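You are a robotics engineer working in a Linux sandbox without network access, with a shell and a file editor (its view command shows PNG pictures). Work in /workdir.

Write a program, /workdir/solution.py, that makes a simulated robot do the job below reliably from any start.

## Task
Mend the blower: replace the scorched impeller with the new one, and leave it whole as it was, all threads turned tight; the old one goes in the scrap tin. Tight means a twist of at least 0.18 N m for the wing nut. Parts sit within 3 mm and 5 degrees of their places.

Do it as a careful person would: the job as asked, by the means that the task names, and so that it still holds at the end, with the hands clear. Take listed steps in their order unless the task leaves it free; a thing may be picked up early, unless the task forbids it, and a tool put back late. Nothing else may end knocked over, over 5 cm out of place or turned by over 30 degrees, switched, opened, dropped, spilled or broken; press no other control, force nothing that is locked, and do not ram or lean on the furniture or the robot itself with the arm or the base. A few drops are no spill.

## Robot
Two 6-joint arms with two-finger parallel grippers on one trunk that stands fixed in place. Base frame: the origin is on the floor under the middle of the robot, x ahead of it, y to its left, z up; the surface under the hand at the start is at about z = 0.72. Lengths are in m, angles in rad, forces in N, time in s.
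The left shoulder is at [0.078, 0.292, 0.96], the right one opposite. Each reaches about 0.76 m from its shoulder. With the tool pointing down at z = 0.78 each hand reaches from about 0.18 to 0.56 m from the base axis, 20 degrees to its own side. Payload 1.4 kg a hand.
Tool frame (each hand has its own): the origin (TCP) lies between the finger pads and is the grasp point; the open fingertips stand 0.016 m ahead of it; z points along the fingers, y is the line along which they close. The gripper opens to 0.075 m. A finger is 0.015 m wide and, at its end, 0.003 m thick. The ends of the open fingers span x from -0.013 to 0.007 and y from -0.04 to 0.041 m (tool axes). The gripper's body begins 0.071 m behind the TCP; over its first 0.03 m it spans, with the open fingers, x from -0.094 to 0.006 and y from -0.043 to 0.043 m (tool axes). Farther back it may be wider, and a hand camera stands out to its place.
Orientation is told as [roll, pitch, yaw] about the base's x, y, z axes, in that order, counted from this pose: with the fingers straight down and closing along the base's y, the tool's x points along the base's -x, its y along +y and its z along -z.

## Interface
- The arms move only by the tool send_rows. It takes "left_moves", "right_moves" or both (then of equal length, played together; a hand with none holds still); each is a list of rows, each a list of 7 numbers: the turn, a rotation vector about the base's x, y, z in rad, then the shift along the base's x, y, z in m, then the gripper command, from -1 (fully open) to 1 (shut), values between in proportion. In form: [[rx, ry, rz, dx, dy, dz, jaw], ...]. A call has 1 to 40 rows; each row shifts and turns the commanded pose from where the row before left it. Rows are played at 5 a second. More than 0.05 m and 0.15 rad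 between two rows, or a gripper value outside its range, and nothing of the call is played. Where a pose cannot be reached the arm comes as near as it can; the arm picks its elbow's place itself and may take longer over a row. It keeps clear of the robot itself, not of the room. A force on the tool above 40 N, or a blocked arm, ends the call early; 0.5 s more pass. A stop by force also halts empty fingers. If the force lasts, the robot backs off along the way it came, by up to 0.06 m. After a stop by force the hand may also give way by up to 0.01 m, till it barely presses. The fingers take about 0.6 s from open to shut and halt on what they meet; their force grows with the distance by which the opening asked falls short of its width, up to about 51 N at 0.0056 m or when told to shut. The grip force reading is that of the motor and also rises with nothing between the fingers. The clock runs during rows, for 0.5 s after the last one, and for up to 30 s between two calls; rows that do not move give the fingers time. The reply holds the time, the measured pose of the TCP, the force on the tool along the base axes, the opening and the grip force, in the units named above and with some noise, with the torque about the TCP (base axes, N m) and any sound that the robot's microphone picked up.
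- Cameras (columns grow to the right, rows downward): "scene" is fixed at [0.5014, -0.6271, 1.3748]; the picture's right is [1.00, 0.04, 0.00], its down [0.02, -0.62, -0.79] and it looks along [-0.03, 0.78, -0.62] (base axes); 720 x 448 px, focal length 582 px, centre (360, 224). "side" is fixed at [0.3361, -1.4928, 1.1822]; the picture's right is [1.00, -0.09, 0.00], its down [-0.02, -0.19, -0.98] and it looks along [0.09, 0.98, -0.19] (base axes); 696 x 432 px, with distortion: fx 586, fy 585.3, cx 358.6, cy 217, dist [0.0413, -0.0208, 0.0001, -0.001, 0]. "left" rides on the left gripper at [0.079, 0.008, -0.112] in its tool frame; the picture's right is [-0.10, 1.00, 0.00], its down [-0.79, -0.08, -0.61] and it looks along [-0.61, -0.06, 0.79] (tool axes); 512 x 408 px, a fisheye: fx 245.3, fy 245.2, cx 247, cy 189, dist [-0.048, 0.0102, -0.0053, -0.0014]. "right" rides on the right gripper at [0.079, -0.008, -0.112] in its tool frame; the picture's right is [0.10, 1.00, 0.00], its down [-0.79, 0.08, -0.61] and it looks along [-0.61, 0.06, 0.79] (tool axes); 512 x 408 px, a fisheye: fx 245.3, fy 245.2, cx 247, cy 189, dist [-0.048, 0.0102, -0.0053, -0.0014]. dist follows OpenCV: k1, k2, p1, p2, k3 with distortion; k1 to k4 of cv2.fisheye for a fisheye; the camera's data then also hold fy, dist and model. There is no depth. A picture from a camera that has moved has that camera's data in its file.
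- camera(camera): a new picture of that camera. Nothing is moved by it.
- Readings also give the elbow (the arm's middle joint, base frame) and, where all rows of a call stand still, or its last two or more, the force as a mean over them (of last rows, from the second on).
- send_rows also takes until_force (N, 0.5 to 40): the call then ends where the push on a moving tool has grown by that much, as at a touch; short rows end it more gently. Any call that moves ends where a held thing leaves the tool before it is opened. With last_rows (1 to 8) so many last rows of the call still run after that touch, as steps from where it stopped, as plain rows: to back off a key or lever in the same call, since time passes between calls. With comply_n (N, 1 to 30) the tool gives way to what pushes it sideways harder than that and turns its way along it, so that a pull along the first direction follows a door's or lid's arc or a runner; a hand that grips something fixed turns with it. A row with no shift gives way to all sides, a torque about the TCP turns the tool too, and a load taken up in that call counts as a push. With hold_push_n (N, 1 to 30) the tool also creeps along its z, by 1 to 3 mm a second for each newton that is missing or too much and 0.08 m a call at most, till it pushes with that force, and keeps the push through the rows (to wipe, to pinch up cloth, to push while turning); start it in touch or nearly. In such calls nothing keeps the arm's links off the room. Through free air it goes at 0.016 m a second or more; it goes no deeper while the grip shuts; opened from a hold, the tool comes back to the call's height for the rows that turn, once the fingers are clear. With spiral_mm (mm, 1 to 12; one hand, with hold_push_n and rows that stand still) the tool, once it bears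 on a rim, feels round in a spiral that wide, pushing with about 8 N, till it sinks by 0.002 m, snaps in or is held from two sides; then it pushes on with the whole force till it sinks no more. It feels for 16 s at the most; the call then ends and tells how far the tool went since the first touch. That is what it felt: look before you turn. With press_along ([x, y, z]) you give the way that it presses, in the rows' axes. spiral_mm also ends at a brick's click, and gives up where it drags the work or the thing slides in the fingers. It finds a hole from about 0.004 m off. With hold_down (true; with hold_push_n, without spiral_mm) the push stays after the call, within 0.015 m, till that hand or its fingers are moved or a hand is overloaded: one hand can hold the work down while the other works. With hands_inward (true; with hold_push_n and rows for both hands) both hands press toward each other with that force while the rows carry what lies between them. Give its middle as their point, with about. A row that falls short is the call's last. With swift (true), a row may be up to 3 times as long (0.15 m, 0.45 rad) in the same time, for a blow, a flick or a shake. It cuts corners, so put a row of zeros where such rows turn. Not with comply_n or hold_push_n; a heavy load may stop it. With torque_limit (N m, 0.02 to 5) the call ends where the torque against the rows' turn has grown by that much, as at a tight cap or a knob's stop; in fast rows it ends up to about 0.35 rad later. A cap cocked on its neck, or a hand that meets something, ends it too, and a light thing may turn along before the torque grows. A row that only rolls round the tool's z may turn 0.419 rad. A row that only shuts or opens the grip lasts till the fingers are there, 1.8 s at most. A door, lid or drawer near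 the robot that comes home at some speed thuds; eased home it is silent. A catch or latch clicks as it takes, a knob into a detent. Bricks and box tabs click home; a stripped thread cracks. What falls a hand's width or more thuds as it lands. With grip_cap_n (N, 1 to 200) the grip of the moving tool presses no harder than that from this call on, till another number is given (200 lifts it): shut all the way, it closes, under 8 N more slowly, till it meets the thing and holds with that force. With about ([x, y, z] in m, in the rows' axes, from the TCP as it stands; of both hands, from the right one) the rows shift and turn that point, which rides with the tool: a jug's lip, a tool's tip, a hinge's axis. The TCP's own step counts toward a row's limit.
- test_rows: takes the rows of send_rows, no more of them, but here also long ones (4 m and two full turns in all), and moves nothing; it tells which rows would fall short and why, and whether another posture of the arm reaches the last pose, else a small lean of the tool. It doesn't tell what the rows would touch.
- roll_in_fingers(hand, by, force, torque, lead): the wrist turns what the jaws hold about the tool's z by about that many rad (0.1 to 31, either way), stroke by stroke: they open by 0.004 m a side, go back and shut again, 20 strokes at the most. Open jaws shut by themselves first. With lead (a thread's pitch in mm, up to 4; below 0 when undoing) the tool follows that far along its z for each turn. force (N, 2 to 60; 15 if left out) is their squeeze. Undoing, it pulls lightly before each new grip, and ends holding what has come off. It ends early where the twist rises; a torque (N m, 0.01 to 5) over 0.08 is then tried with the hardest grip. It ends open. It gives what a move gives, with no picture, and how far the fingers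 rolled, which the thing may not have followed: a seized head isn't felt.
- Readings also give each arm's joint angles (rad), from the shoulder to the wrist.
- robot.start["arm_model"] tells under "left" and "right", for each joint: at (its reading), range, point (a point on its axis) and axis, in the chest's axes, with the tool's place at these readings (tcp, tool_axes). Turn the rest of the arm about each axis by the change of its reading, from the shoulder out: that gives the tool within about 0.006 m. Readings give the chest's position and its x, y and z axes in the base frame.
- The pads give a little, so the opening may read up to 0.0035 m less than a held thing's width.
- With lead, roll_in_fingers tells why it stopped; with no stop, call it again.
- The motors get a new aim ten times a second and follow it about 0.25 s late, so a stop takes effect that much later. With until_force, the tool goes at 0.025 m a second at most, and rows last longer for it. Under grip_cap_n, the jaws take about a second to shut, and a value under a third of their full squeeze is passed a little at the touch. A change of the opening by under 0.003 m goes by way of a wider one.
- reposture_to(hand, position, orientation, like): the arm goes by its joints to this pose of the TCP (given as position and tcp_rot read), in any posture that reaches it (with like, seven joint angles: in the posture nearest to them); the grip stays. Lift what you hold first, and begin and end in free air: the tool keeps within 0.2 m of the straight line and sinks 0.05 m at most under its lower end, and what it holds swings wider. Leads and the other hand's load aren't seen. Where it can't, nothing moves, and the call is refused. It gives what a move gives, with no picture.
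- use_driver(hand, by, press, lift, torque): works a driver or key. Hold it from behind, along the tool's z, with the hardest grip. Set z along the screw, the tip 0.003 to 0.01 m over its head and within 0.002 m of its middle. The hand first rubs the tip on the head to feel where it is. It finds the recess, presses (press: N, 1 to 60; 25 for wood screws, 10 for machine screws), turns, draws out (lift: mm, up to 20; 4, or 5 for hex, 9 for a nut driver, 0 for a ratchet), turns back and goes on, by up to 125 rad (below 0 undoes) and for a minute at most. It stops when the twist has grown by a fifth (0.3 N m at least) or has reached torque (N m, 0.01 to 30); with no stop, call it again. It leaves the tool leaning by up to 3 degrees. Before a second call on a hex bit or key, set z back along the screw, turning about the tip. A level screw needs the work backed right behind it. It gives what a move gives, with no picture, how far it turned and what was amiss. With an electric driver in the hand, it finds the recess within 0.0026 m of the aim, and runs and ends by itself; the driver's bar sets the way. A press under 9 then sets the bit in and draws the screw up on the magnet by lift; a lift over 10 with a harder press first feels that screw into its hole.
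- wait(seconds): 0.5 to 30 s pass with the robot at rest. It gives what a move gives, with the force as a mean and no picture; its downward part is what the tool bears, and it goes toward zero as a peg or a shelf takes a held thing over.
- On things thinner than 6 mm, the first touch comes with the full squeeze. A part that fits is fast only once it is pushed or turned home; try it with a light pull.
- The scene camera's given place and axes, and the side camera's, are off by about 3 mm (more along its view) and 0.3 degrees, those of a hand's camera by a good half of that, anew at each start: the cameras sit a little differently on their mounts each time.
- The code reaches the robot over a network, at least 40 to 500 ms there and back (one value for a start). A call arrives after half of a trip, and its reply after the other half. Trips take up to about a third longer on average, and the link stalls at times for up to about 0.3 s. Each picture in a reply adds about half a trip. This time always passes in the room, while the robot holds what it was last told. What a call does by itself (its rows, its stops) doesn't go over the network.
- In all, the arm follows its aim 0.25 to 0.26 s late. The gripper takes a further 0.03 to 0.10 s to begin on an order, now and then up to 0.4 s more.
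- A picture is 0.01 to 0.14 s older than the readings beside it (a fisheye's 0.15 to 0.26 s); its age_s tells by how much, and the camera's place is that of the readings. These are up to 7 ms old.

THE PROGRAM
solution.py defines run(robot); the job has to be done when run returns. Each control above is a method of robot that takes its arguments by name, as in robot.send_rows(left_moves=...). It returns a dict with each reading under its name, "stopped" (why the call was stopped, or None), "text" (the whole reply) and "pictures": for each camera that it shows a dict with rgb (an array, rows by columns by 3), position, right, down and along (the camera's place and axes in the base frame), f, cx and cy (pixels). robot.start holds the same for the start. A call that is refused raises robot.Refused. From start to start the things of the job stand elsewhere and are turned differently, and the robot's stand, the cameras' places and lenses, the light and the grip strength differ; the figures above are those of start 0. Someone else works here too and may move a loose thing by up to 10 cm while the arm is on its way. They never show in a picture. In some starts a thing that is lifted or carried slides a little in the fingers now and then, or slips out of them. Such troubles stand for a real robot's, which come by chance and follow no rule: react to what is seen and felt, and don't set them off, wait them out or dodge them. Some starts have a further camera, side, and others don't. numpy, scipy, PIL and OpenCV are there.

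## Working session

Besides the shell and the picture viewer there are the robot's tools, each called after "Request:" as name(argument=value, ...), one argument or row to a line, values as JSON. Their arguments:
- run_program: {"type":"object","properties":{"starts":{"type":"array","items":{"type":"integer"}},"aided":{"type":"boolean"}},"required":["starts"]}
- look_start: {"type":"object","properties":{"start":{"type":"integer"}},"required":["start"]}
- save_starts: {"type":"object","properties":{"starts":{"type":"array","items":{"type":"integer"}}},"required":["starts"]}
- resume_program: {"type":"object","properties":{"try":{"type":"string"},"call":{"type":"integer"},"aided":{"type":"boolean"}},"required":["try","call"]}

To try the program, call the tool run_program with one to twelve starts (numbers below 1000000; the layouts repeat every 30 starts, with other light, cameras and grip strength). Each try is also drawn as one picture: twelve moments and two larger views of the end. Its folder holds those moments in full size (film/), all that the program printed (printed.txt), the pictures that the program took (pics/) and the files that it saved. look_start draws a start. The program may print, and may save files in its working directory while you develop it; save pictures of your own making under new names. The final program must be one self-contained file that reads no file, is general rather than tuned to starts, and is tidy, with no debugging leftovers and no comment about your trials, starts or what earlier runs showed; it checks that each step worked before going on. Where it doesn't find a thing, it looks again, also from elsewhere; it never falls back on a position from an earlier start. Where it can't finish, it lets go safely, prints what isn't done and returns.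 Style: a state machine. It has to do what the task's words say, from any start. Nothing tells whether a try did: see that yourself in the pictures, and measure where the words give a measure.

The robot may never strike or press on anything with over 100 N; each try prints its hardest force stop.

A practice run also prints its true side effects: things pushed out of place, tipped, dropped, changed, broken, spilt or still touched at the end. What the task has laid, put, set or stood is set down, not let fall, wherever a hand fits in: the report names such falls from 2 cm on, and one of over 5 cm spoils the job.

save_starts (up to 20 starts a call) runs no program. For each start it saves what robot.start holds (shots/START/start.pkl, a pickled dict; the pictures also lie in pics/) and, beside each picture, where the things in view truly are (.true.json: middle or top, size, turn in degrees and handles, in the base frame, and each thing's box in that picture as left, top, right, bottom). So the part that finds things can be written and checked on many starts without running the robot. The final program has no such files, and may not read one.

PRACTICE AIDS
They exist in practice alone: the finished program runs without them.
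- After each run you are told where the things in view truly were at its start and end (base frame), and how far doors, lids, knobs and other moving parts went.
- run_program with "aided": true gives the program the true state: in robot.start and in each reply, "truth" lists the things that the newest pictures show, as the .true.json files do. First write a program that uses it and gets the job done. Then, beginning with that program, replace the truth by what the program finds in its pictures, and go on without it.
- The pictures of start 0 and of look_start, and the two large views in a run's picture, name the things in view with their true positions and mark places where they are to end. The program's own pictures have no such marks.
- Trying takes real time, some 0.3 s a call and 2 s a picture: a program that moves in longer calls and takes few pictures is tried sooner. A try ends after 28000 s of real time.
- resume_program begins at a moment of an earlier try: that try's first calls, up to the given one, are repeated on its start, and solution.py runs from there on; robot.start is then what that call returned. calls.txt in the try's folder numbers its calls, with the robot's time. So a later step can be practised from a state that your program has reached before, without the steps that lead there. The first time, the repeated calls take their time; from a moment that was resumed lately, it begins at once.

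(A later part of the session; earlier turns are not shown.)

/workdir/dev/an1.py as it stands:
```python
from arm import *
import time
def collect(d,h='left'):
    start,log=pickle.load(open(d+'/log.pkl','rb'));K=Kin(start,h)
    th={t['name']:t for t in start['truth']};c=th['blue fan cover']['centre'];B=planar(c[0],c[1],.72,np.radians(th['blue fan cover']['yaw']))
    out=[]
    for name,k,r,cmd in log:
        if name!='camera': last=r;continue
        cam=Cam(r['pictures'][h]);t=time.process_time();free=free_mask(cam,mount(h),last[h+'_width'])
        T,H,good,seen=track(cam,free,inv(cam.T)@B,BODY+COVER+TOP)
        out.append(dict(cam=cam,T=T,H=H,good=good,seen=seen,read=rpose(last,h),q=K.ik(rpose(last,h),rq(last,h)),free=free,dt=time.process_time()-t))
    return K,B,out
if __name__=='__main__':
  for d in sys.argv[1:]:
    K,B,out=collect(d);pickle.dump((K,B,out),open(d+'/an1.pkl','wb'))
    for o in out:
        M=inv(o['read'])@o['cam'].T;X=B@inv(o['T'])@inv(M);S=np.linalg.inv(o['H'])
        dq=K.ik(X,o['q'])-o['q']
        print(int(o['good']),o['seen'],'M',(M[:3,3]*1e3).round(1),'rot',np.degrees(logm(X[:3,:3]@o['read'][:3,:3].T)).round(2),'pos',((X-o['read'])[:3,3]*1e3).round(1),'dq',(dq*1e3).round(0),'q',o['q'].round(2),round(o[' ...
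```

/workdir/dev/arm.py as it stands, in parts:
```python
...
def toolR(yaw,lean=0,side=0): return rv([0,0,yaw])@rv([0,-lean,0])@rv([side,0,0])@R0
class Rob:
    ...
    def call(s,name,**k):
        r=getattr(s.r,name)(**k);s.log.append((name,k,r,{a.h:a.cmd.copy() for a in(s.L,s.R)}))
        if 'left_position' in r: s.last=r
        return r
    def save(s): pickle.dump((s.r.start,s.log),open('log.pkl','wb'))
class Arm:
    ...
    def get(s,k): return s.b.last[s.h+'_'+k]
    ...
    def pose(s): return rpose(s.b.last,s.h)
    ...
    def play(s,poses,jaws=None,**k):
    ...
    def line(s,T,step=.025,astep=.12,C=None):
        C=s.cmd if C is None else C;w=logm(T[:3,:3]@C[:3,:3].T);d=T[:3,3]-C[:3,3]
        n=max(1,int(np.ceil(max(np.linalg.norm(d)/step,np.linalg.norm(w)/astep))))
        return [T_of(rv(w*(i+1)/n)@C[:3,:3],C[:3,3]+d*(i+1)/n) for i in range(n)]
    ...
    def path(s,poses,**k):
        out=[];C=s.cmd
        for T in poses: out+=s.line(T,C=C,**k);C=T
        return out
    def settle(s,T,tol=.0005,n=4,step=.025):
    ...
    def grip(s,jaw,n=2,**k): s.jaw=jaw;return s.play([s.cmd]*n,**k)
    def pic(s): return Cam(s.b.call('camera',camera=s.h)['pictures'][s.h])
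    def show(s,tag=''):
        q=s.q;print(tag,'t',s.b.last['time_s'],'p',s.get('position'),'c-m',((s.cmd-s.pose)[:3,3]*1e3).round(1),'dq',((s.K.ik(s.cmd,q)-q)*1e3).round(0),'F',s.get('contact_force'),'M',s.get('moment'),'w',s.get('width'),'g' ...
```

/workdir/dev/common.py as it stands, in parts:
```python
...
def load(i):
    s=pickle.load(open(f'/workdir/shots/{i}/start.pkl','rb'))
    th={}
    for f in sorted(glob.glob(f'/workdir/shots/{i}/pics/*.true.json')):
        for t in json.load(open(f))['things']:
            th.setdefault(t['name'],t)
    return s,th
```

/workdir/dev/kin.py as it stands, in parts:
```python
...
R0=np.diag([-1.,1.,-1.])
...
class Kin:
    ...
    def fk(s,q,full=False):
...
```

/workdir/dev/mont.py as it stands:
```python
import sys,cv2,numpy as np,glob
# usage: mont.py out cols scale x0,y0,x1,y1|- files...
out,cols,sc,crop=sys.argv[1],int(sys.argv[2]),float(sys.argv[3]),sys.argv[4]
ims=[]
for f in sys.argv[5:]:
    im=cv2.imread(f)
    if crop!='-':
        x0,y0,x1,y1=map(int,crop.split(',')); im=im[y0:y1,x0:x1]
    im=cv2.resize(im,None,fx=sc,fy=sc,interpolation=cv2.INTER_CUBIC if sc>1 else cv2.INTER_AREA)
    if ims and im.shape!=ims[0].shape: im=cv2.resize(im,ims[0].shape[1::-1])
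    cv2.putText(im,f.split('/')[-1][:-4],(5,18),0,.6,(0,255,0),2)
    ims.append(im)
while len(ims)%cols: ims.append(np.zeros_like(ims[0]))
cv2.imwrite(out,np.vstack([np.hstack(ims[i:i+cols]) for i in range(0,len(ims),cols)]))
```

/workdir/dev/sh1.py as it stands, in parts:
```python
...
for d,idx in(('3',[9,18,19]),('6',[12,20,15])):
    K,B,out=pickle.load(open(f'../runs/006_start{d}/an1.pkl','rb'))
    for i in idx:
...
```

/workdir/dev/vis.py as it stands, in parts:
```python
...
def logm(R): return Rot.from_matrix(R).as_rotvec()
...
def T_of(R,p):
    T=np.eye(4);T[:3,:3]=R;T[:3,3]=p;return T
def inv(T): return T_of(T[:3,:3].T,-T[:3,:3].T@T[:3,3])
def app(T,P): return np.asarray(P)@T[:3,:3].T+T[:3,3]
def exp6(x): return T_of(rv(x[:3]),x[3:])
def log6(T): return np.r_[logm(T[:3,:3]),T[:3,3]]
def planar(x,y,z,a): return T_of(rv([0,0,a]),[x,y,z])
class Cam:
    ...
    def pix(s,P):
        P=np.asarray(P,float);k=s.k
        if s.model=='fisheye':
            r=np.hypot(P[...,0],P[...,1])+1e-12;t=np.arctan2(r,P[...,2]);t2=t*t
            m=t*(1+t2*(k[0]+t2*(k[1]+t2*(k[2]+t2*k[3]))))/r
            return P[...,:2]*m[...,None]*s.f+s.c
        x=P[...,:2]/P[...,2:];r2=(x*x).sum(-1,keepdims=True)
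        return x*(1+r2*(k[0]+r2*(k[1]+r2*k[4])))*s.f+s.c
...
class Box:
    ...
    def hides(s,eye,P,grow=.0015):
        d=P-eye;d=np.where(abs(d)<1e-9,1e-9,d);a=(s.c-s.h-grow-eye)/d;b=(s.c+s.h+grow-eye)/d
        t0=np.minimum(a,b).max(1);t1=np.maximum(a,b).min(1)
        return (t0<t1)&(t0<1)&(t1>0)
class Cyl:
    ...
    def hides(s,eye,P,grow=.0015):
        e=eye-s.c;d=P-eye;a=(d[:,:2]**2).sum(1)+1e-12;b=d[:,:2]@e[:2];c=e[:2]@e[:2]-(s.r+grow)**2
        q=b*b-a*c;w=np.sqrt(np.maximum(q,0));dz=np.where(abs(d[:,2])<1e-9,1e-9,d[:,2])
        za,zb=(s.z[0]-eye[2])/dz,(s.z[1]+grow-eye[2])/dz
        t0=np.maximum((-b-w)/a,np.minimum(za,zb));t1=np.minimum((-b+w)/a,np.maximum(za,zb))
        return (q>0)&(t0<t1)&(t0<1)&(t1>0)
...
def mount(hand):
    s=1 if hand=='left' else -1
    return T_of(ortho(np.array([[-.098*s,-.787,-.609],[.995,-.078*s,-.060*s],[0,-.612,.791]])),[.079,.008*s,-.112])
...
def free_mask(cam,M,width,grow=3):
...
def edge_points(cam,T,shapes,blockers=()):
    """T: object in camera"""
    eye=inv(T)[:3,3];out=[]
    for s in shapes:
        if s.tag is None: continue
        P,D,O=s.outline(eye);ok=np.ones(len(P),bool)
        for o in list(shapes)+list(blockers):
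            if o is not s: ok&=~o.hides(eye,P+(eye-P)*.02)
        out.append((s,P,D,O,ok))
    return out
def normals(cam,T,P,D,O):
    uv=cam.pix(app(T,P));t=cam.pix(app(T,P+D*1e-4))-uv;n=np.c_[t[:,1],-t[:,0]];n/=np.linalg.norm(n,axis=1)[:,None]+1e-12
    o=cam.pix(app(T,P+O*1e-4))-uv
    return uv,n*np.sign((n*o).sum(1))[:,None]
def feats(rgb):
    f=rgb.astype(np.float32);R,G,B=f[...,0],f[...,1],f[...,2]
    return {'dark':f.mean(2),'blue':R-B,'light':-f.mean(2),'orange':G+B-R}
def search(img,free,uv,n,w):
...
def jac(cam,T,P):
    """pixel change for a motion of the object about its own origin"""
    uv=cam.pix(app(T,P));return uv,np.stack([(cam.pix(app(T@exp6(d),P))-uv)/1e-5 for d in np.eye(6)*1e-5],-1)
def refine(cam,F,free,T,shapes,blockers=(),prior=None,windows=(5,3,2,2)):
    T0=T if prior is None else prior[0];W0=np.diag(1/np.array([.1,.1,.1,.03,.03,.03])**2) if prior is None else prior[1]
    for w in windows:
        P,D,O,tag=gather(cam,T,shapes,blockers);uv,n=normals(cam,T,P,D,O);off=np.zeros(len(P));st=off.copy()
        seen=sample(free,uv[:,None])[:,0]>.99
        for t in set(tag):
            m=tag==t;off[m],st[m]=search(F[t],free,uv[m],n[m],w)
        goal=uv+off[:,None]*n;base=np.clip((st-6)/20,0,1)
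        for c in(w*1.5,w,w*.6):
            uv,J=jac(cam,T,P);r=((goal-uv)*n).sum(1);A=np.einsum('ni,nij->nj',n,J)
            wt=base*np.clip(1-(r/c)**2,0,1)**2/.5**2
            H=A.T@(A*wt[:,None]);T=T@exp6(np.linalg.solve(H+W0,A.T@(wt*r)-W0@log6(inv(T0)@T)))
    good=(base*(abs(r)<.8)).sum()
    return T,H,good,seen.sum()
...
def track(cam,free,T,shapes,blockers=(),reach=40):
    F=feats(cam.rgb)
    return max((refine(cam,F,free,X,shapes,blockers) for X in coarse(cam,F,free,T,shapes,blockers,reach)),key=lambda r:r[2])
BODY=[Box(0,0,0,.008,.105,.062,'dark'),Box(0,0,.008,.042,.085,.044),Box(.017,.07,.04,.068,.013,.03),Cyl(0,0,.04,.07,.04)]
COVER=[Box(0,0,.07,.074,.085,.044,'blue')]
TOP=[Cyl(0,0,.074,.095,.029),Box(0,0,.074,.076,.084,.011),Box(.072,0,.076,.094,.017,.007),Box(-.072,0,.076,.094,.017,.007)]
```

View /tmp/a.png

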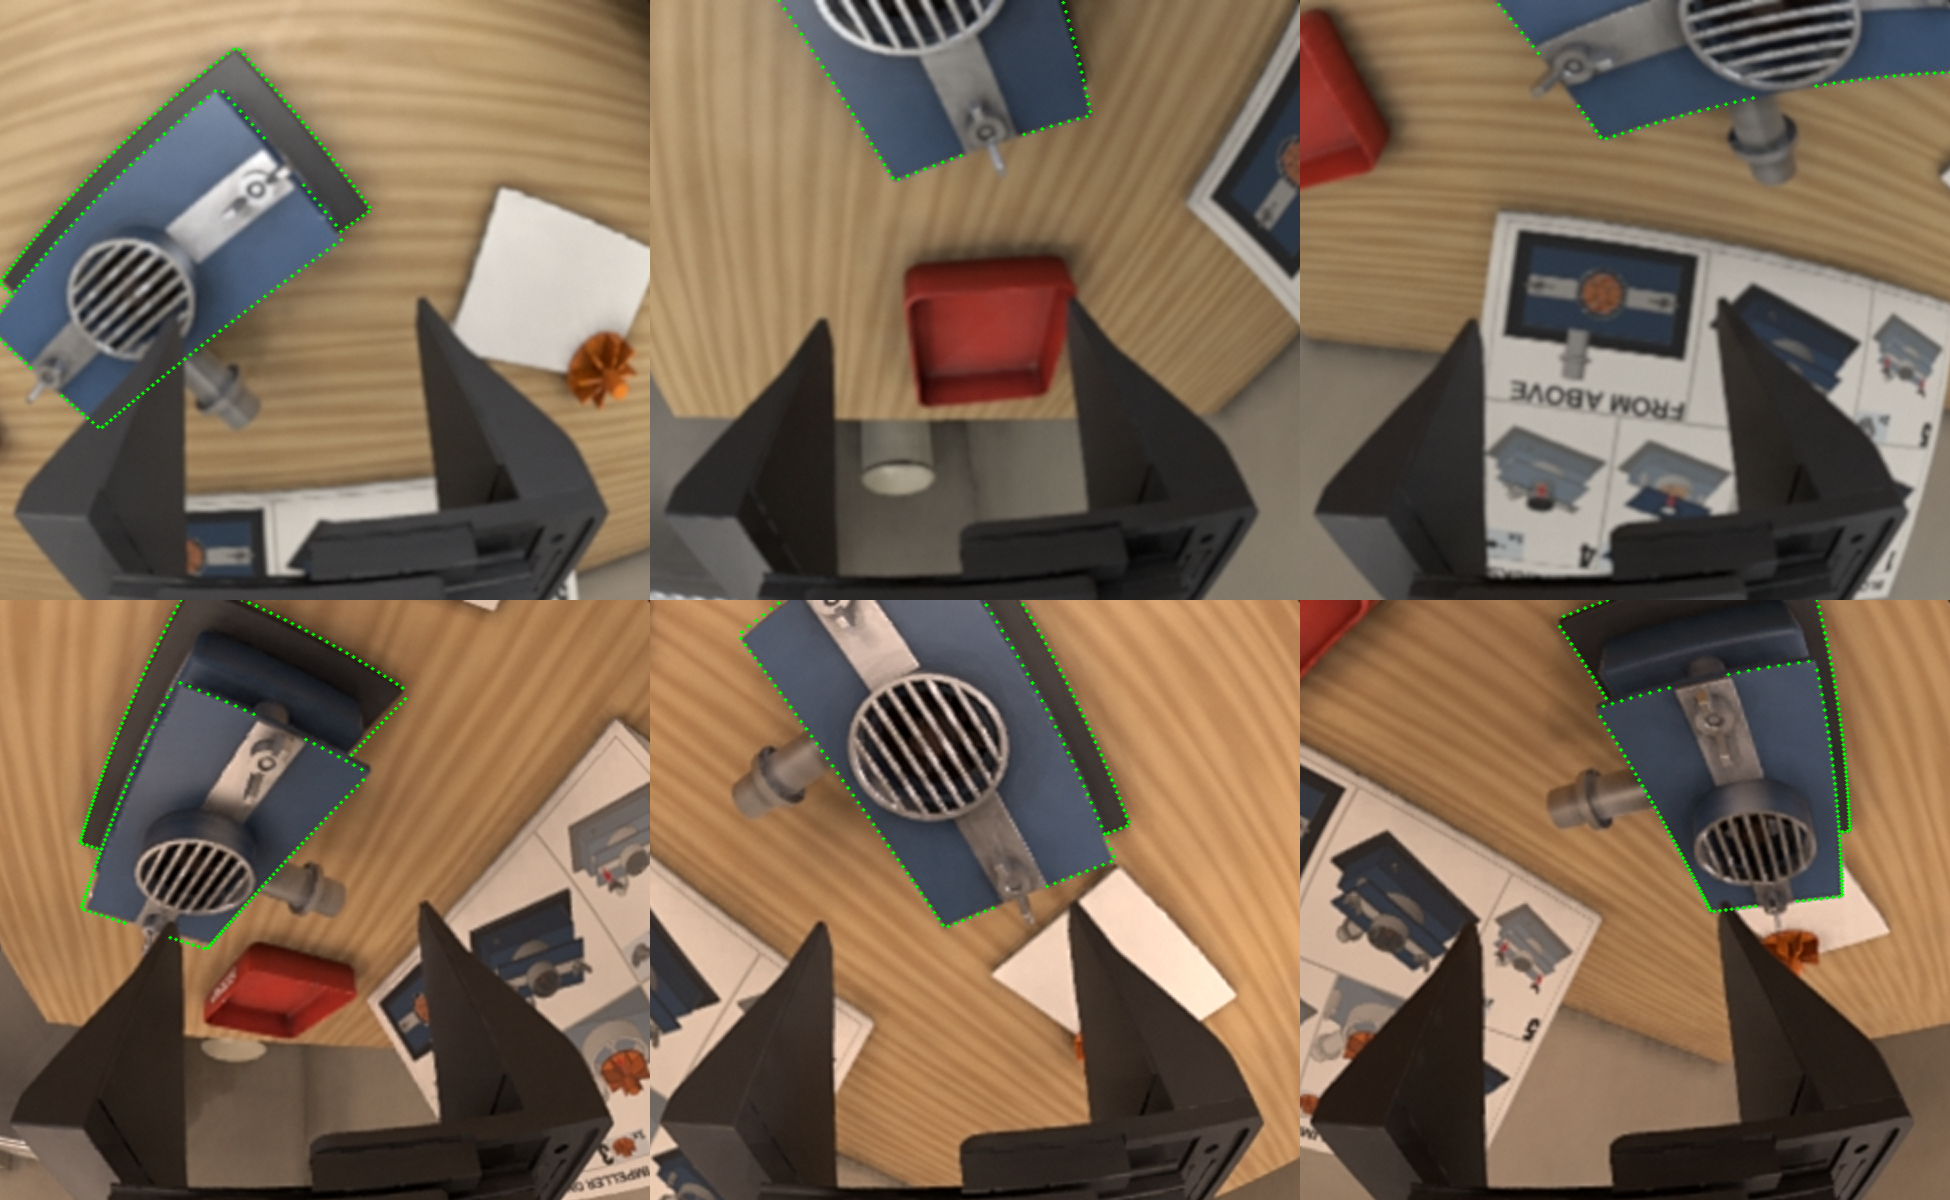

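```bash
cd /workdir/dev; python3 - <<'E'
s=open('vis.py').read()
s=s.replace("""            if o is not s: ok&=~o.hides(eye,P+(eye-P)*.02)
""","""            if o is s: continue
            if s.tag=='blue' and o.tag=='blue': ok&=~o.hides(eye,P+(P-eye)*2,.003)
            else: ok&=~o.hides(eye,P+(eye-P)*.02)
""")
s=s.replace("Box(0,0,.008,.042,.085,.044),","Box(0,0,.008,.042,.085,.044,'blue'),")
open('vis.py','w').write(s)
E
cat > geo3.py <<'E'
from arm import *
from scipy.optimize import least_squares
names=['bhx','bhy','bz0','bz1','khx','khy','kz0','kz1','chx','chy','cz0','cz1']
p0=np.array([.105,.062,0,.008,.085,.044,.008,.042,.085,.044,.070,.074]);sig=np.array([.002,.002,.003,.003,.003,.003,.003,.005,.00003,.0003,.00003,.002])
def model(p):
    return [Box(0,0,p[2],p[3],p[0],p[1],'dark',.0061),Box(0,0,p[6],p[7],p[4],p[5],'blue',.0061),Box(0,0,p[10],p[11],p[8],p[9],'blue',.0061)]+BODY[2:]+TOP
V=[]
for d in '36':
    K,B,out=pickle.load(open(f'../runs/006_start{d}/an1.pkl','rb'))
    for o in out[6:]:
        if o['seen']>100:
            o['F']=feats(o['cam'].rgb);o['T']=track(o['cam'],o['free'],inv(o['cam'].T)@B,model(p0))[0];V.append(o)
p=p0.copy()
for w in(4,3,2,2,2):
    Hs=np.diag(1/sig**2);gs=-(p-p0)/sig**2;allr={}
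    for o in V:
        cam,T=o['cam'],o['T'];sh=model(p);A=[];R=[];W=[]
        for s,P,D,O,ok in edge_points(cam,T,sh):
            uv,n=normals(cam,T,P,D,O);off,st=search(o['F'][s.tag],o['free'],uv,n,w);ok=ok&(st>10);i=sh.index(s);U=(P-s.c)/s.h
            J=np.einsum('ni,nij->nj',n,jac(cam,T,P)[1]);Jp=[]
            for d in np.eye(len(p))*1e-5:
                s2=model(p+d)[i];Jp.append(((cam.pix(app(T,s2.c+U*s2.h))-uv)*n).sum(1)/1e-5)
            A.append(np.c_[J,np.array(Jp).T][ok]);R.append(off[ok]);allr.setdefault(i,[]).extend(off[ok])
        A=np.vstack(A);R=np.concatenate(R);W=np.clip(1-(R/(w*.6))**2,0,1)**2
        H=A.T@(A*W[:,None]);g=A.T@(W*R);Hi=np.linalg.inv(H[:6,:6]+np.eye(6)*100)
        Hs+=H[6:,6:]-H[6:,:6]@Hi@H[:6,6:];gs+=g[6:]-H[6:,:6]@Hi@g[:6];o['s']=(Hi,g[:6],H[:6,6:])
    dp=np.linalg.solve(Hs,gs);p+=dp
    for o in V: Hi,g,Hp=o['s'];o['T']=o['T']@exp6(Hi@(g-Hp@dp))
    print(dict(zip(names,(p*1e3).round(1).tolist())),{i:(len(r),np.median(np.abs(r)).round(2)) for i,r in allr.items()})
E
python3 geo3.py
```

```text
{'bhx': 104.5, 'bhy': 61.6, 'bz0': 0.3, 'bz1': 7.1, 'khx': 84.4, 'khy': 44.4, 'kz0': 6.5, 'kz1': 42.5, 'chx': 85.0, 'chy': 43.9, 'cz0': 70.0, 'cz1': 72.4} {0: (1040, np.float64(0.14)), 1: (516, np.float64(0.9)), 2: (1183, np.float64(0.12))}
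{'bhx': 104.5, 'bhy': 61.5, 'bz0': 0.2, 'bz1': 6.9, 'khx': 84.3, 'khy': 44.6, 'kz0': 6.2, 'kz1': 42.7, 'chx': 85.0, 'chy': 43.9, 'cz0': 70.0, 'cz1': 72.2} {0: (1036, np.float64(0.12)), 1: (435, np.float64(0.3)), 2: (1156, np.float64(0.09))}
{'bhx': 104.6, 'bhy': 61.5, 'bz0': 0.2, 'bz1': 6.7, 'khx': 84.4, 'khy': 44.6, 'kz0': 6.1, 'kz1': 42.6, 'chx': 85.0, 'chy': 43.9, 'cz0': 70.0, 'cz1': 72.1} {0: (1027, np.float64(0.12)), 1: (416, np.float64(0.26)), 2: (1127, np.float64(0.09))}
{'bhx': 104.6, 'bhy': 61.5, 'bz0': 0.2, 'bz1': 6.7, 'khx': 84.4, 'khy': 44.6, 'kz0': 6.1, 'kz1': 42.6, 'chx': 85.0, 'chy': 43.9, 'cz0': 70.0, 'cz1': 72.1} {0: (1026, np.float64(0.11)), 1: (419, np.float64(0.26)), 2: (1125, np.float64(0.08))}
{'bhx': 104.6, 'bhy': 61.5, 'bz0': 0.4, 'bz1': 6.8, 'khx': 84.4, 'khy': 44.6, 'kz0': 6.2, 'kz1': 42.7, 'chx': 85.0, 'chy': 43.9, 'cz0': 70.0, 'cz1': 72.2} {0: (1026, np.float64(0.1)), 1: (414, np.float64(0.26)), 2: (1125, np.float64(0.08))}
```

```bash
cd /workdir/dev; cat > geo4.py <<'E'
from arm import *
names=['bhx','bhy','bz1','khx','khy','kz1','cz1','bias0','bias1','bias2']
p0=np.array([.105,.062,.006,.085,.045,.042,.074,0,0,0]);sig=np.array([.001,.001,.003,.003,.003,.005,float(sys.argv[1]),1,1,1])
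def model(p):
    return [Box(0,0,0,p[2],p[0],p[1],'dark',.0061),Box(0,0,p[2],p[5],p[3],p[4],'blue',.0061),Box(0,0,.07,p[6],.085,.044,'blue',.0061)]+BODY[2:]+TOP
for d in '36':
  V=[]
  K,B,out=pickle.load(open(f'../runs/006_start{d}/an1.pkl','rb'))
  for o in out[6:]:
        if o['seen']>100:
            o['F']=feats(o['cam'].rgb);o['T']=track(o['cam'],o['free'],inv(o['cam'].T)@B,model(p0))[0];V.append(o)
  p=p0.copy()
  for w in(4,3,2,2,2):
    Hs=np.diag(1/sig**2);gs=-(p-p0)/sig**2;allr={}
    for o in V:
        cam,T=o['cam'],o['T'];sh=model(p);A=[];R=[];W=[]
        for s,P,D,O,ok in edge_points(cam,T,sh):
            uv,n=normals(cam,T,P,D,O);off,st=search(o['F'][s.tag],o['free'],uv,n,w);ok=ok&(st>10);i=sh.index(s);U=(P-s.c)/s.h;off=off-p[7+i]
            J=np.einsum('ni,nij->nj',n,jac(cam,T,P)[1]);Jp=[]
            for j,d in enumerate(np.eye(len(p))*1e-5):
                s2=model(p+d)[i];Jp.append(((cam.pix(app(T,s2.c+U*s2.h))-uv)*n).sum(1)/1e-5+(j==7+i))
            A.append(np.c_[J,np.array(Jp).T][ok]);R.append(off[ok]);allr.setdefault(i,[]).extend(off[ok])
        A=np.vstack(A);R=np.concatenate(R);W=np.clip(1-(R/(w*.6))**2,0,1)**2
        H=A.T@(A*W[:,None]);g=A.T@(W*R);Hi=np.linalg.inv(H[:6,:6]+np.eye(6)*100)
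        Hs+=H[6:,6:]-H[6:,:6]@Hi@H[:6,6:];gs+=g[6:]-H[6:,:6]@Hi@g[:6];o['s']=(Hi,g[:6],H[:6,6:])
    dp=np.linalg.solve(Hs,gs);p+=dp
    for o in V: Hi,g,Hp=o['s'];o['T']=o['T']@exp6(Hi@(g-Hp@dp))
  print(dict(zip(names,(p*1e3).round(1).tolist())),[np.mean(np.minimum(np.abs(r),1)).round(3) for i,r in allr.items()])
E
python3 geo4.py .003; python3 geo4.py .00001
```

```text
{'bhx': 104.4, 'bhy': 61.7, 'bz1': 7.5, 'khx': 84.0, 'khy': 44.2, 'kz1': 42.1, 'cz1': 73.5, 'bias0': -143.7, 'bias1': 270.3, 'bias2': -521.6} [np.float64(0.231), np.float64(0.361), np.float64(0.15)]
{'bhx': 104.7, 'bhy': 61.4, 'bz1': 5.6, 'khx': 84.4, 'khy': 44.7, 'kz1': 42.3, 'cz1': 71.2, 'bias0': 21.4, 'bias1': -166.4, 'bias2': -125.8} [np.float64(0.11), np.float64(0.267), np.float64(0.108)]
{'bhx': 104.4, 'bhy': 61.7, 'bz1': 7.8, 'khx': 84.0, 'khy': 44.2, 'kz1': 42.4, 'cz1': 74.0, 'bias0': -153.9, 'bias1': 339.0, 'bias2': -544.5} [np.float64(0.229), np.float64(0.363), np.float64(0.153)]
{'bhx': 104.5, 'bhy': 61.2, 'bz1': 8.1, 'khx': 84.3, 'khy': 44.8, 'kz1': 44.3, 'cz1': 74.0, 'bias0': -71.3, 'bias1': -46.5, 'bias2': -520.3} [np.float64(0.133), np.float64(0.273), np.float64(0.142)]
```

```bash
cd /workdir/dev; python3 - <<'E'
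s=open('vis.py').read()
s=s.replace("BODY=[Box(0,0,0,.008,.105,.062,'dark'),Box(0,0,.008,.042,.085,.044,'blue'),","BODY=[Box(0,0,0,.0072,.1045,.0615,'dark'),Box(0,0,.007,.043,.0843,.0445,'blue'),")
s=s.replace("COVER=[Box(0,0,.07,.074,.085,.044,'blue')]","COVER=[Box(0,0,.0702,.0737,.0847,.0437,'blue')]")
open('vis.py','w').write(s)
E
python3 an1.py ../runs/006_start3 ../runs/006_start6 >/dev/null; cat > an2.py <<'E'
from arm import *
from scipy.optimize import least_squares
def torques(K,q):
    T,J,A,P=K.fk(q,True)
    ms=[(1.2,(P[1]+P[2])/2,2),(1.0,(P[2]+P[3])/2,3),(.45,(P[3]+P[4])/2,4),(.4,P[5],5),(.9,app(T,[-.035,0,-.1]),6)]
    t=np.zeros(6)
    for m,c,n in ms: t[:n]+=(np.cross(c-P[:n],[0,0,-9.8*m])*A[:n]).sum(1)
    return t
for d in sys.argv[1:]:
  K,B,out=pickle.load(open(d+'/an1.pkl','rb'));out=[o for o in out[1:2]+out[7:] if o['seen']>90]
  for o in out: o['tau']=torques(K,o['q']);o['L']=np.linalg.cholesky(o['H']+np.eye(6)).T
  for mode in range(3):
    sig=np.r_[[.03]*6,np.array([.01,.01,.01,.05,.05,.05])*(1 if mode else 1e-4),[.003]*3,[.0015]*3,[1e-5,1e-5,.01,.001,.001,1e-5]]
    if mode==2: sig[12:15]=.03;sig[18:20]=.03;sig[23]=.003
    def err(x,o):
        x=x*sig;C=K.fk(o['q']+x[:6]+x[6:12]*o['tau'])@mount('left')@exp6(x[12:18]);return log6(inv(o['T'])@inv(C)@B@exp6(x[18:]))
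    r=least_squares(lambda x:np.concatenate([x]+[o['L']@err(x,o)/3 for o in out]),np.zeros(24),loss='soft_l1')
    E=[]
    for o in out:
        X=exp6(err(r.x,o));p=app(inv(o['T'])@inv(mount('left')),np.zeros(3));E.append(np.r_[np.degrees(logm(X[:3,:3])),(app(X,p)-p)*1e3])
    print(mode,(r.x*sig*1e3).round(1),'\n  rms',np.sqrt(np.mean(np.square(E),0)).round(2))
  print(np.array(E).round(1).T)
E
python3 an2.py ../runs/006_start3 ../runs/006_start6
```

```text
0 [ -2.    0.6   7.  -15.7   3.1   7.1   0.    0.    0.    0.   -0.   -0.   -5.1   1.2   1.6  -1.5   2.2  -4.2  -0.    0.    8.4   1.5  -0.2  -0. ] 
  rms [0.32 0.46 0.18 1.25 0.94 0.76]
1 [ -0.5 -22.4  14.4 -12.2   5.6   8.8  -0.    1.1  -0.6   9.2  15.    1.4  -3.8  -0.2   0.3  -1.1   0.2  -1.6  -0.    0.    8.6   0.2  -0.2  -0. ] 
  rms [0.35 0.47 0.17 1.15 0.9  0.67]
2 [ -0.8 -13.6  11.2 -11.8   5.1  15.2   0.    0.9  -0.5   8.9  14.    1.1  -4.9  -3.7   5.7  -0.4   0.1  -2.   -0.2   4.2   8.8  -0.1  -0.1  -1.5] 
  rms [0.32 0.44 0.18 1.08 0.87 0.67]
[[ 0.4  0.  -0.1  0.3  0.2  0.7 -0.4 -0.4  0.   0.3 -0.1 -0.1 -0.3]
 [-0.9 -0.8 -0.3  0.3 -0.1 -0.9 -0.1  0.2  0.2 -0.1  0.2 -0.  -0.1]
 [-0.1  0.1 -0.  -0.1 -0.1  0.3  0.3 -0.1 -0.1 -0.1  0.  -0.3  0.3]
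 [-1.  -2.5  0.7  0.7 -0.3 -2.3 -0.2  0.9  0.1 -0.6  0.4 -0.1 -0.3]
 [-2.4 -0.4  0.2 -0.2 -0.4 -1.4  0.3  0.9  0.7 -0.1  0.2  0.4 -0.5]
 [-0.8 -1.2 -0.2  0.5 -0.  -0.9 -0.  -0.9  0.9  0.7  0.3  0.2 -0.5]]
0 [ 9.8 10.5 -5.1 -8.4 32.6 22.4 -0.   0.  -0.   0.   0.   0.  -2.3 -2.4 -1.5 -0.6  2.3 -2.9 -0.   0.   9.   0.1  1.3  0. ] 
  rms [0.3  0.36 0.15 1.19 0.83 0.79]
1 [  9.  -21.4  43.5 -11.   31.   21.4   0.    1.6  -6.4  11.3  17.4 -10.4  -4.6  -1.5  -0.8  -1.   -0.1  -0.9  -0.   -0.    8.3   0.1  -0.3   0. ] 
  rms [0.3  0.39 0.14 1.28 0.75 0.55]
2 [  8.5 -18.7  42.9  -8.6  30.3  24.2  -0.    1.6  -6.4  10.8  17.6  -5.7  -3.8  -4.1   1.1  -0.5   0.5  -1.3  -8.2  -1.6   8.    0.1  -1.9  -1. ] 
  rms [0.22 0.39 0.14 1.27 0.57 0.59]
[[-0.  -0.  -0.1  0.1 -0.3 -0.1  0.2 -0.1  0.1 -0.   0.   0.4 -0.3  0.5  0.3]
 [ 0.1  0.  -0.1  0.1 -0.3 -0.7 -0.3 -0.2 -0.   0.9  0.  -0.7  0.2 -0.2 -0.2]
 [-0.2  0.   0.1 -0.2 -0.  -0.   0.1 -0.3 -0.3  0.1  0.   0.   0.1  0.  -0.1]
 [ 2.3 -0.4 -0.7  0.7 -0.6 -1.4 -0.8 -0.6 -0.6  2.9 -0.3 -2.1  0.7 -0.3 -0.3]
 [-0.   0.2  0.1  0.1  0.6  0.3 -0.7  0.5 -0.8  0.3 -0.2 -0.8  0.5 -1.2 -0.7]
 [ 0.6 -0.1 -0.4  0.   0.2 -1.3 -0.5 -0.1  0.2 -1.4  0.2 -0.4  0.3  0.2  0.2]]
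```

```bash
cd /workdir; cat >> dev/arm.py <<'E'
class Dev:
    def __init__(s,robot,B=None):
        sys.stdout=open('out.txt','w',1)
        s.b=Rob(robot);s.a=s.b.L;s.E=np.eye(4);s.shapes=BODY+COVER+TOP
        if B is None:
            th={t['name']:t for t in robot.start['truth']};c=th['blue fan cover']['centre'];B=planar(c[0],c[1],.72,np.radians(th['blue fan cover']['yaw']))
        s.B=B;s.yaw=np.arctan2(B[1,0],B[0,0])
    def look(s,blockers=()):
        a=s.a;cam=a.pic();M=mount(a.h);free=free_mask(cam,M,a.get('width'))
        T,H,g,n=track(cam,free,inv(s.E@a.pose@M)@s.B,s.shapes,blockers,reach=30);X=s.B@inv(T)@inv(M);s.E=X@inv(a.pose);L=inv(s.B)@X
        print('look',len(s.b.log),int(g),n,'tool in B',(L[:3,3]*1e3).round(1),np.degrees(Rot.from_matrix(L[:3,:3]@R0).as_euler('xyz')).round(1));return L
    def W(s,p,yaw,lean=0): return inv(s.E)@s.B@T_of(toolR(yaw,lean),p)
    def go(s,p,yaw,lean=0,jaw=None,step=.025,**k):
        a=s.a
        if jaw is not None: a.jaw=jaw
        T=s.W(p,yaw,lean);return a.play(a.line(T,step)+[T],**k)
    def truth(s,*names):
        for t in s.b.last.get('truth',[]):
            if any(n in t['name'] for n in names): print('   T',t['name'],(app(inv(s.B),t.get('centre',t.get('top')))*1e3).round(0),t.get('yaw'),t.get('tilt'),t.get('foot_top_z'))
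    def text(s,r): print('   >',r['stopped'],[l for l in r['text'].split('\n') if not l.startswith(('left_','right_','chest','time'))])
def jaw_of(w): return 1-2*w/.075
E
cat > solution.py <<'E'
import sys,os; sys.path.insert(0,'/workdir/dev')
from arm import *
def run(robot):
    d=Dev(robot);b=d.b;a=d.a
    try:
        b.R.play(b.R.line(T_of(R0,[.22,-.3,.98])))
        d.go([-.072,0,.14],0,0);d.look()
        a.jaw=jaw_of(.03);a.settle(d.W([-.072,0,.115],0),n=2);d.look();a.show()
        a.settle(d.W([-.072,0,.095],0),n=2);d.look();a.show()
        a.grip(1.,4,grip_cap_n=20);a.show();d.look();d.truth('nut')
        r=b.call('roll_in_fingers',hand='left',by=-6.28,force=25,lead=-1.0);d.text(r);a.show();a.cmd=a.pose;d.look();d.truth('nut','body')
        b.call('camera',camera='scene')
    finally: b.save()
E
```

```text
(no output)
```

Request:
run_program(
  starts=[0],
  aided=true,
)

```text
start 0: the program ran to its end; ended at 94 s after 14 calls; force stops 0; side effects: blower guard is still touched; blower nut is still touched; picture: runs/007_start0/film.png
truly, at the start (base frame, m): blower body middle [0.477, 0.083, 0.762], turned -47.0 degrees; blue fan cover middle [0.464, 0.07, 0.799], turned -47.0 degrees; finger guard middle [0.464, 0.07, 0.804], turned -47.0 degrees; impeller middle [0.323, 0.318, 0.747], turned -131.0 degrees; wing nut middle [0.414, 0.122, 0.805], turned -47.0 degrees; wing nut middle [0.513, 0.017, 0.805], turned -47.0 degrees; scorched impeller middle [0.464, 0.07, 0.787], turned -47.0 degrees; scrap tin top [0.69, -0.074, 0.724], turned -48.0 degrees; spares board middle [0.328, 0.263, 0.724], turned -59.0 degrees; take-away box right back ear middle [0.357, -0.015, 0.611], turned to 0.0 degrees (shut 90.0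, open 0.0); take-away box right lid wing middle [0.446, -0.089, 0.611], turned to 0.0 degrees (shut 90.0, open 0.0); take-away box right side middle [0.276, 0.066, 0.611], turned to 0.0 degrees (shut 90.0, open 0.0); take-away box back wall middle [0.448, 0.075, 0.611], turned to -0.0 degrees (shut 90.0, open 0.0); take-away box front wall middle [0.285, 0.239, 0.611], turned to -0.0 degrees (shut 90.0, open 0.0); take-away box lid middle [0.526, -0.003, 0.611], turned to 0.0 degrees (shut 90.0, open 0.0); take-away box right front ear middle [0.195, 0.148, 0.611], turned to -0.0 degrees (shut 90.0, open 0.0)
truly, at the end (base frame, m): blower body middle [0.477, 0.083, 0.762], turned -47.0 degrees; blue fan cover middle [0.464, 0.07, 0.799], turned -47.0 degrees; finger guard middle [0.463, 0.069, 0.805], turned -46.0 degrees; impeller middle [0.323, 0.318, 0.747], turned -131.0 degrees; wing nut middle [0.414, 0.122, 0.805], turned 93.0 degrees; wing nut middle [0.513, 0.017, 0.805], turned -46.0 degrees; scorched impeller middle [0.464, 0.07, 0.787], turned -47.0 degrees; scrap tin top [0.69, -0.074, 0.724], turned -48.0 degrees; spares board middle [0.328, 0.263, 0.724], turned -59.0 degrees; take-away box middle [0.367, 0.157, 0.611], turned -135.0 degrees; take-away box back wall middle [0.448, 0.075, 0.611], turned to -0.0 degrees (shut 90.0, open 0.0); take-away box right side middle [0.276, 0.066, 0.611], turned to 0.0 degrees (shut 90.0, open 0.0); take-away box front wall middle [0.285, 0.239, 0.611], turned to -0.0 degrees (shut 90.0, open 0.0); take-away box right back ear middle [0.357, -0.015, 0.611], turned to 0.0 degrees (shut 90.0, open 0.0); take-away box lid middle [0.526, -0.003, 0.611], turned to 0.0 degrees (shut 90.0, open 0.0); leaflet middle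 [0.644, 0.324, 0.853], turned -52.0 degrees
truly, parts that move: take-away box right back ear turns from 90 (shut) to 0 (open) degrees: 0 at the start, 0 to 0 on the way, 0 at the end; take-away box right lid wing turns from 90 (shut) to 0 (open) degrees: 0 at the start, 0 to 0 on the way, 0 at the end; take-away box right side turns from 90 (shut) to 0 (open) degrees: 0 at the start, 0 to 0 on the way, 0 at the end; take-away box back wall turns from 90 (shut) to 0 (open) degrees: -0 at the start, -0 to -0 on the way, -0 at the end; take-away box front wall turns from 90 (shut) to 0 (open) degrees: -0 at the start, -0 to -0 on the way, -0 at the end; take-away box lid turns from 90 (shut) to 0 (open) degrees: 0 at the start, 0 to 0 on the way, 0 at the end; take-away box right front ear turns from 90 (shut) to 0 (open) degrees: -0 at the start, -0 to -0 on the way, -0 at the end; take-away box inner wall turns from 90 (shut) to 0 (open) degrees: -0 at the start, -0 to -0 on the way, -0 at the end
```

```bash
cd /workdir; cat runs/007_start0/out.txt; python3 dev/mont.py /tmp/a.png 3 3 150,70,350,250 $(ls runs/007_start0/pics/*_left.png | tail -3)
```

```text
look 3 160 211 tool in B [-81.    1.6 138.9] [-2.3 -0.4  1.3]
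look 6 86 120 tool in B [-68.8  -0.3 114.9] [ 0.5  1.  -0.2]
 t 10.2 p [0.4184, 0.1179, 0.8414] c-m [-3.   1.4 -6.3] dq [ 2. 16.  2.  3.  5.  3.] F [-0.9, 0.0, 1.9] M [0.0, 0.0, 0.0] w 0.0298 g 0.0
look 9 80 121 tool in B [-71.3   2.3  96.7] [-0.1 -0.3 -0.1]
 t 15.0 p [0.4183, 0.12, 0.8222] c-m [-3.1  1.1 -6.3] dq [ 3. 20. -4.  8.  5.  8.] F [-0.4, 0.2, 1.2] M [-0.02, 0.02, -0.02] w 0.0298 g 0.0
 t 18.2 p [0.4147, 0.1193, 0.8178] c-m [ 0.5  1.8 -1.9] dq [ 1.  5.  1. -2. 12. -1.] F [0.8, -0.2, 1.2] M [0.01, 0.05, -0.04] w 0.0135 g 20.9
look 11 93 127 tool in B [-74.1  -1.6  93.2] [-1.2  0.1  0.2]
   T wing nut [-72.  -1.  85.] -47.0 0 [0.796, 0.814]
   T wing nut [72. -0. 85.] -47.0 0 [0.796, 0.814]
   > the grip shut on nothing ['fingers rolled: -2.112', 'strokes: 3', 'stopped: the grip shut on nothing']
 t 93.2 p [0.4137, 0.138, 0.8099] c-m [  1.5 -16.9   6. ] dq [  157.   195.  -350.   100.   -37. -2362.] F [0.3, -0.3, 1.9] M [0.06, -0.1, -0.01] w 0.0022 g 26.9
look 13 66 66 tool in B [-87.4  14.4  87.7] [  1.8  -3.  144.3]
   T blower body [-1. 18. 42.] -47.0 0 [0.72, 0.804]
   T wing nut [-72.  -1.  85.] 93.0 0 [0.796, 0.814]
   T wing nut [72. -0. 85.] -46.0 0 [0.796, 0.814]
```

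View /tmp/a.png

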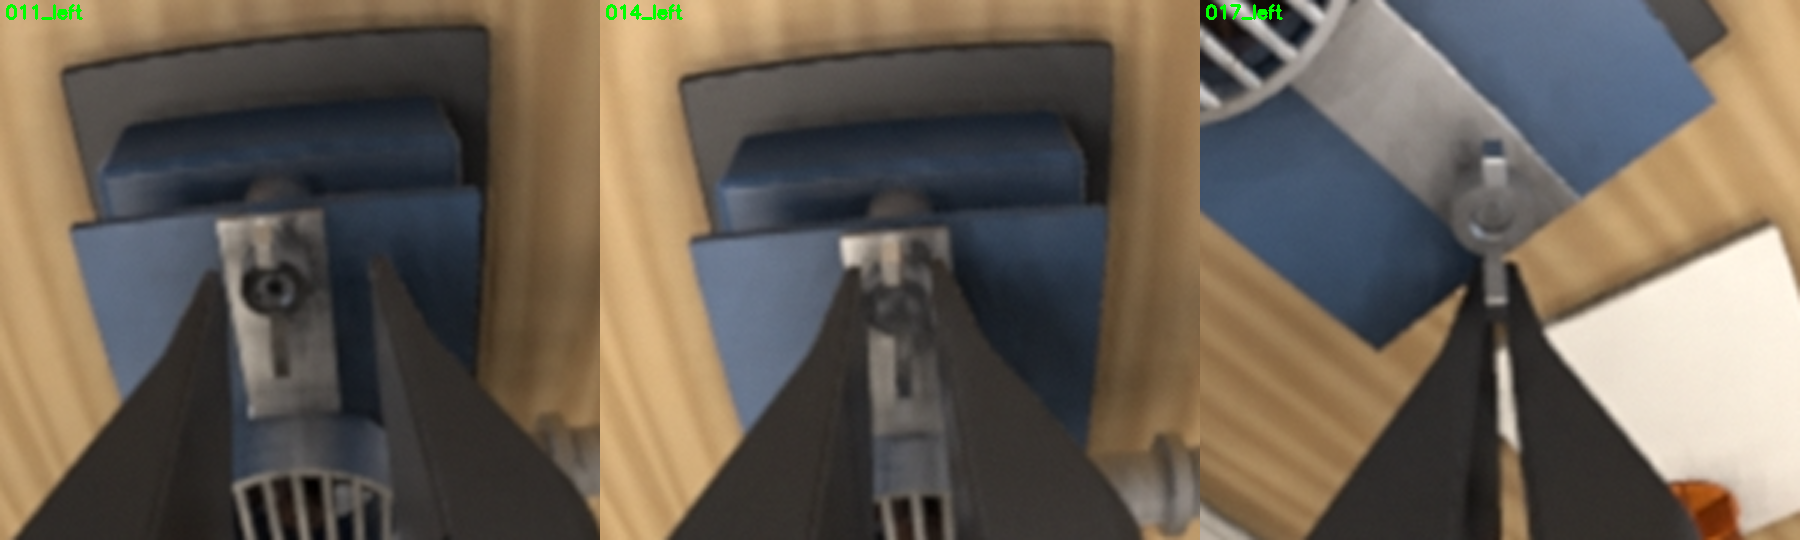

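```bash
cd /workdir; cat > solution.py <<'E'
import sys,os; sys.path.insert(0,'/workdir/dev')
from arm import *
def run(robot):
    d=Dev(robot);b=d.b;a=d.a;L=.3;rad=np.radians
    try:
        b.R.play(b.R.line(T_of(R0,[.22,-.3,.98])))
        d.go([-.072,0,.14],0,0);d.look()
        def P(yaw,dz=0): return np.array([-.072,0,.078+dz])-toolR(yaw,L)@[.001,0,.016]
        y0,y1=rad(-70),rad(110);Es=[]
        for y in (y0,y1):
            d.go(P(y,.03),y,L);d.look();Es.append(inv(d.E))
        def W(y,dz=0):
            f=(y-y0)/(y1-y0);G=d.B@T_of(toolR(y,L),P(y,dz));A,Bq=Es[0]@G,Es[1]@G
            return A@exp6(f*log6(inv(A)@Bq))
        a.jaw=jaw_of(.046);a.play(a.path([W(0,.02)]));a.settle(W(0),n=2);a.show();d.E=inv(Es[0]);d.look()
        off=(a.cmd-W(0))[:3,3]*[0,0,1];print(off)
        def C(y,dz=0): T=W(y,dz);T[:3,3]+=off;return T
        ys=0;z=0
        for k in range(22):
            a.grip(1.,3,grip_cap_n=30);a.show('grip')
            a.play([C(y,z) for y in np.linspace(ys,y1,int((y1-ys)/.13)+2)[1:]]);a.show('turn')
            d.E=inv(Es[1])
            if k%3==0: d.look()
            else: a.pic()
            d.truth('nut')
            zz=[t for t in b.last['truth'] if t['name']=='wing nut'];
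            p0=a.pose[2,3];a.play([C(y1,z+.004),C(y1,z+.008),C(y1,z+.008)]);a.show('pull');print('rise',(a.pose[2,3]-p0)*1e3)
            if a.pose[2,3]-p0>.005: break
            a.play([C(y1,z)]*2);z+=.0005
            a.grip(jaw_of(.046),1);ys=y0
            a.play([C(y,z) for y in np.linspace(y1,y0,25)[1:]]);a.show('back')
        a.play(a.line(C(y1,.03)));d.look();d.truth('nut');a.show()
    finally: b.save()
E
```

```text
(no output)
```

Request:
run_program(
  starts=[0],
  aided=true,
)

```text
start 0: the program ran to its end; ended at 431 s after 167 calls; force stops 0; side effects: none; picture: runs/008_start0/film.png
truly, at the start (base frame, m): blower body middle [0.477, 0.083, 0.762], turned -47.0 degrees; blue fan cover middle [0.464, 0.07, 0.799], turned -47.0 degrees; finger guard middle [0.464, 0.07, 0.804], turned -47.0 degrees; impeller middle [0.323, 0.318, 0.747], turned -131.0 degrees; wing nut middle [0.414, 0.122, 0.805], turned -47.0 degrees; wing nut middle [0.513, 0.017, 0.805], turned -47.0 degrees; scorched impeller middle [0.464, 0.07, 0.787], turned -47.0 degrees; scrap tin top [0.69, -0.074, 0.724], turned -48.0 degrees; spares board middle [0.328, 0.263, 0.724], turned -59.0 degrees; take-away box right back ear middle [0.357, -0.015, 0.611], turned to 0.0 degrees (shut 90.0, open 0.0); take-away box right lid wing middle [0.446, -0.089, 0.611], turned to 0.0 degrees (shut 90.0, open 0.0); take-away box right side middle [0.276, 0.066, 0.611], turned to 0.0 degrees (shut 90.0, open 0.0); take-away box back wall middle [0.448, 0.075, 0.611], turned to -0.0 degrees (shut 90.0, open 0.0); take-away box front wall middle [0.285, 0.239, 0.611], turned to -0.0 degrees (shut 90.0, open 0.0); take-away box lid middle [0.526,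 -0.003, 0.611], turned to 0.0 degrees (shut 90.0, open 0.0); take-away box right front ear middle [0.195, 0.148, 0.611], turned to -0.0 degrees (shut 90.0, open 0.0)
truly, at the end (base frame, m): blower body middle [0.477, 0.083, 0.762], turned -47.0 degrees; blue fan cover middle [0.464, 0.07, 0.799], turned -47.0 degrees; finger guard middle [0.464, 0.07, 0.804], turned -47.0 degrees; impeller middle [0.323, 0.318, 0.747], turned -131.0 degrees; wing nut middle [0.414, 0.122, 0.811], turned -139.0 degrees; wing nut middle [0.513, 0.018, 0.805], turned -47.0 degrees; scorched impeller middle [0.464, 0.07, 0.787], turned -47.0 degrees; scrap tin top [0.69, -0.074, 0.724], turned -48.0 degrees; spares board middle [0.328, 0.263, 0.724], turned -59.0 degrees; take-away box back wall middle [0.448, 0.075, 0.611], turned to -0.0 degrees (shut 90.0, open 0.0); take-away box middle [0.367, 0.157, 0.611], turned -135.0 degrees; take-away box right back ear middle [0.357, -0.015, 0.611], turned to 0.0 degrees (shut 90.0, open 0.0); take-away box right side middle [0.276, 0.066, 0.611], turned to 0.0 degrees (shut 90.0, open 0.0); take-away box lid middle [0.526, -0.003, 0.611], turned to 0.0 degrees (shut 90.0, open 0.0); take-away box front wall middle [0.285, 0.239, 0.611], turned to -0.0 degrees (shut 90.0, open 0.0); leaflet middle [0.644, 0.324, 0.853], turned -52.0 degrees
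truly, parts that move: take-away box right back ear turns from 90 (shut) to 0 (open) degrees: 0 at the start, 0 to 0 on the way, 0 at the end; take-away box right lid wing turns from 90 (shut) to 0 (open) degrees: 0 at the start, 0 to 0 on the way, 0 at the end; take-away box right side turns from 90 (shut) to 0 (open) degrees: 0 at the start, 0 to 0 on the way, 0 at the end; take-away box back wall turns from 90 (shut) to 0 (open) degrees: -0 at the start, -0 to -0 on the way, -0 at the end; take-away box front wall turns from 90 (shut) to 0 (open) degrees: -0 at the start, -0 to -0 on the way, -0 at the end; take-away box lid turns from 90 (shut) to 0 (open) degrees: 0 at the start, 0 to 0 on the way, 0 at the end; take-away box right front ear turns from 90 (shut) to 0 (open) degrees: -0 at the start, -0 to -0 on the way, -0 at the end; take-away box inner wall turns from 90 (shut) to 0 (open) degrees: -0 at the start, -0 to -0 on the way, -0 at the end
```

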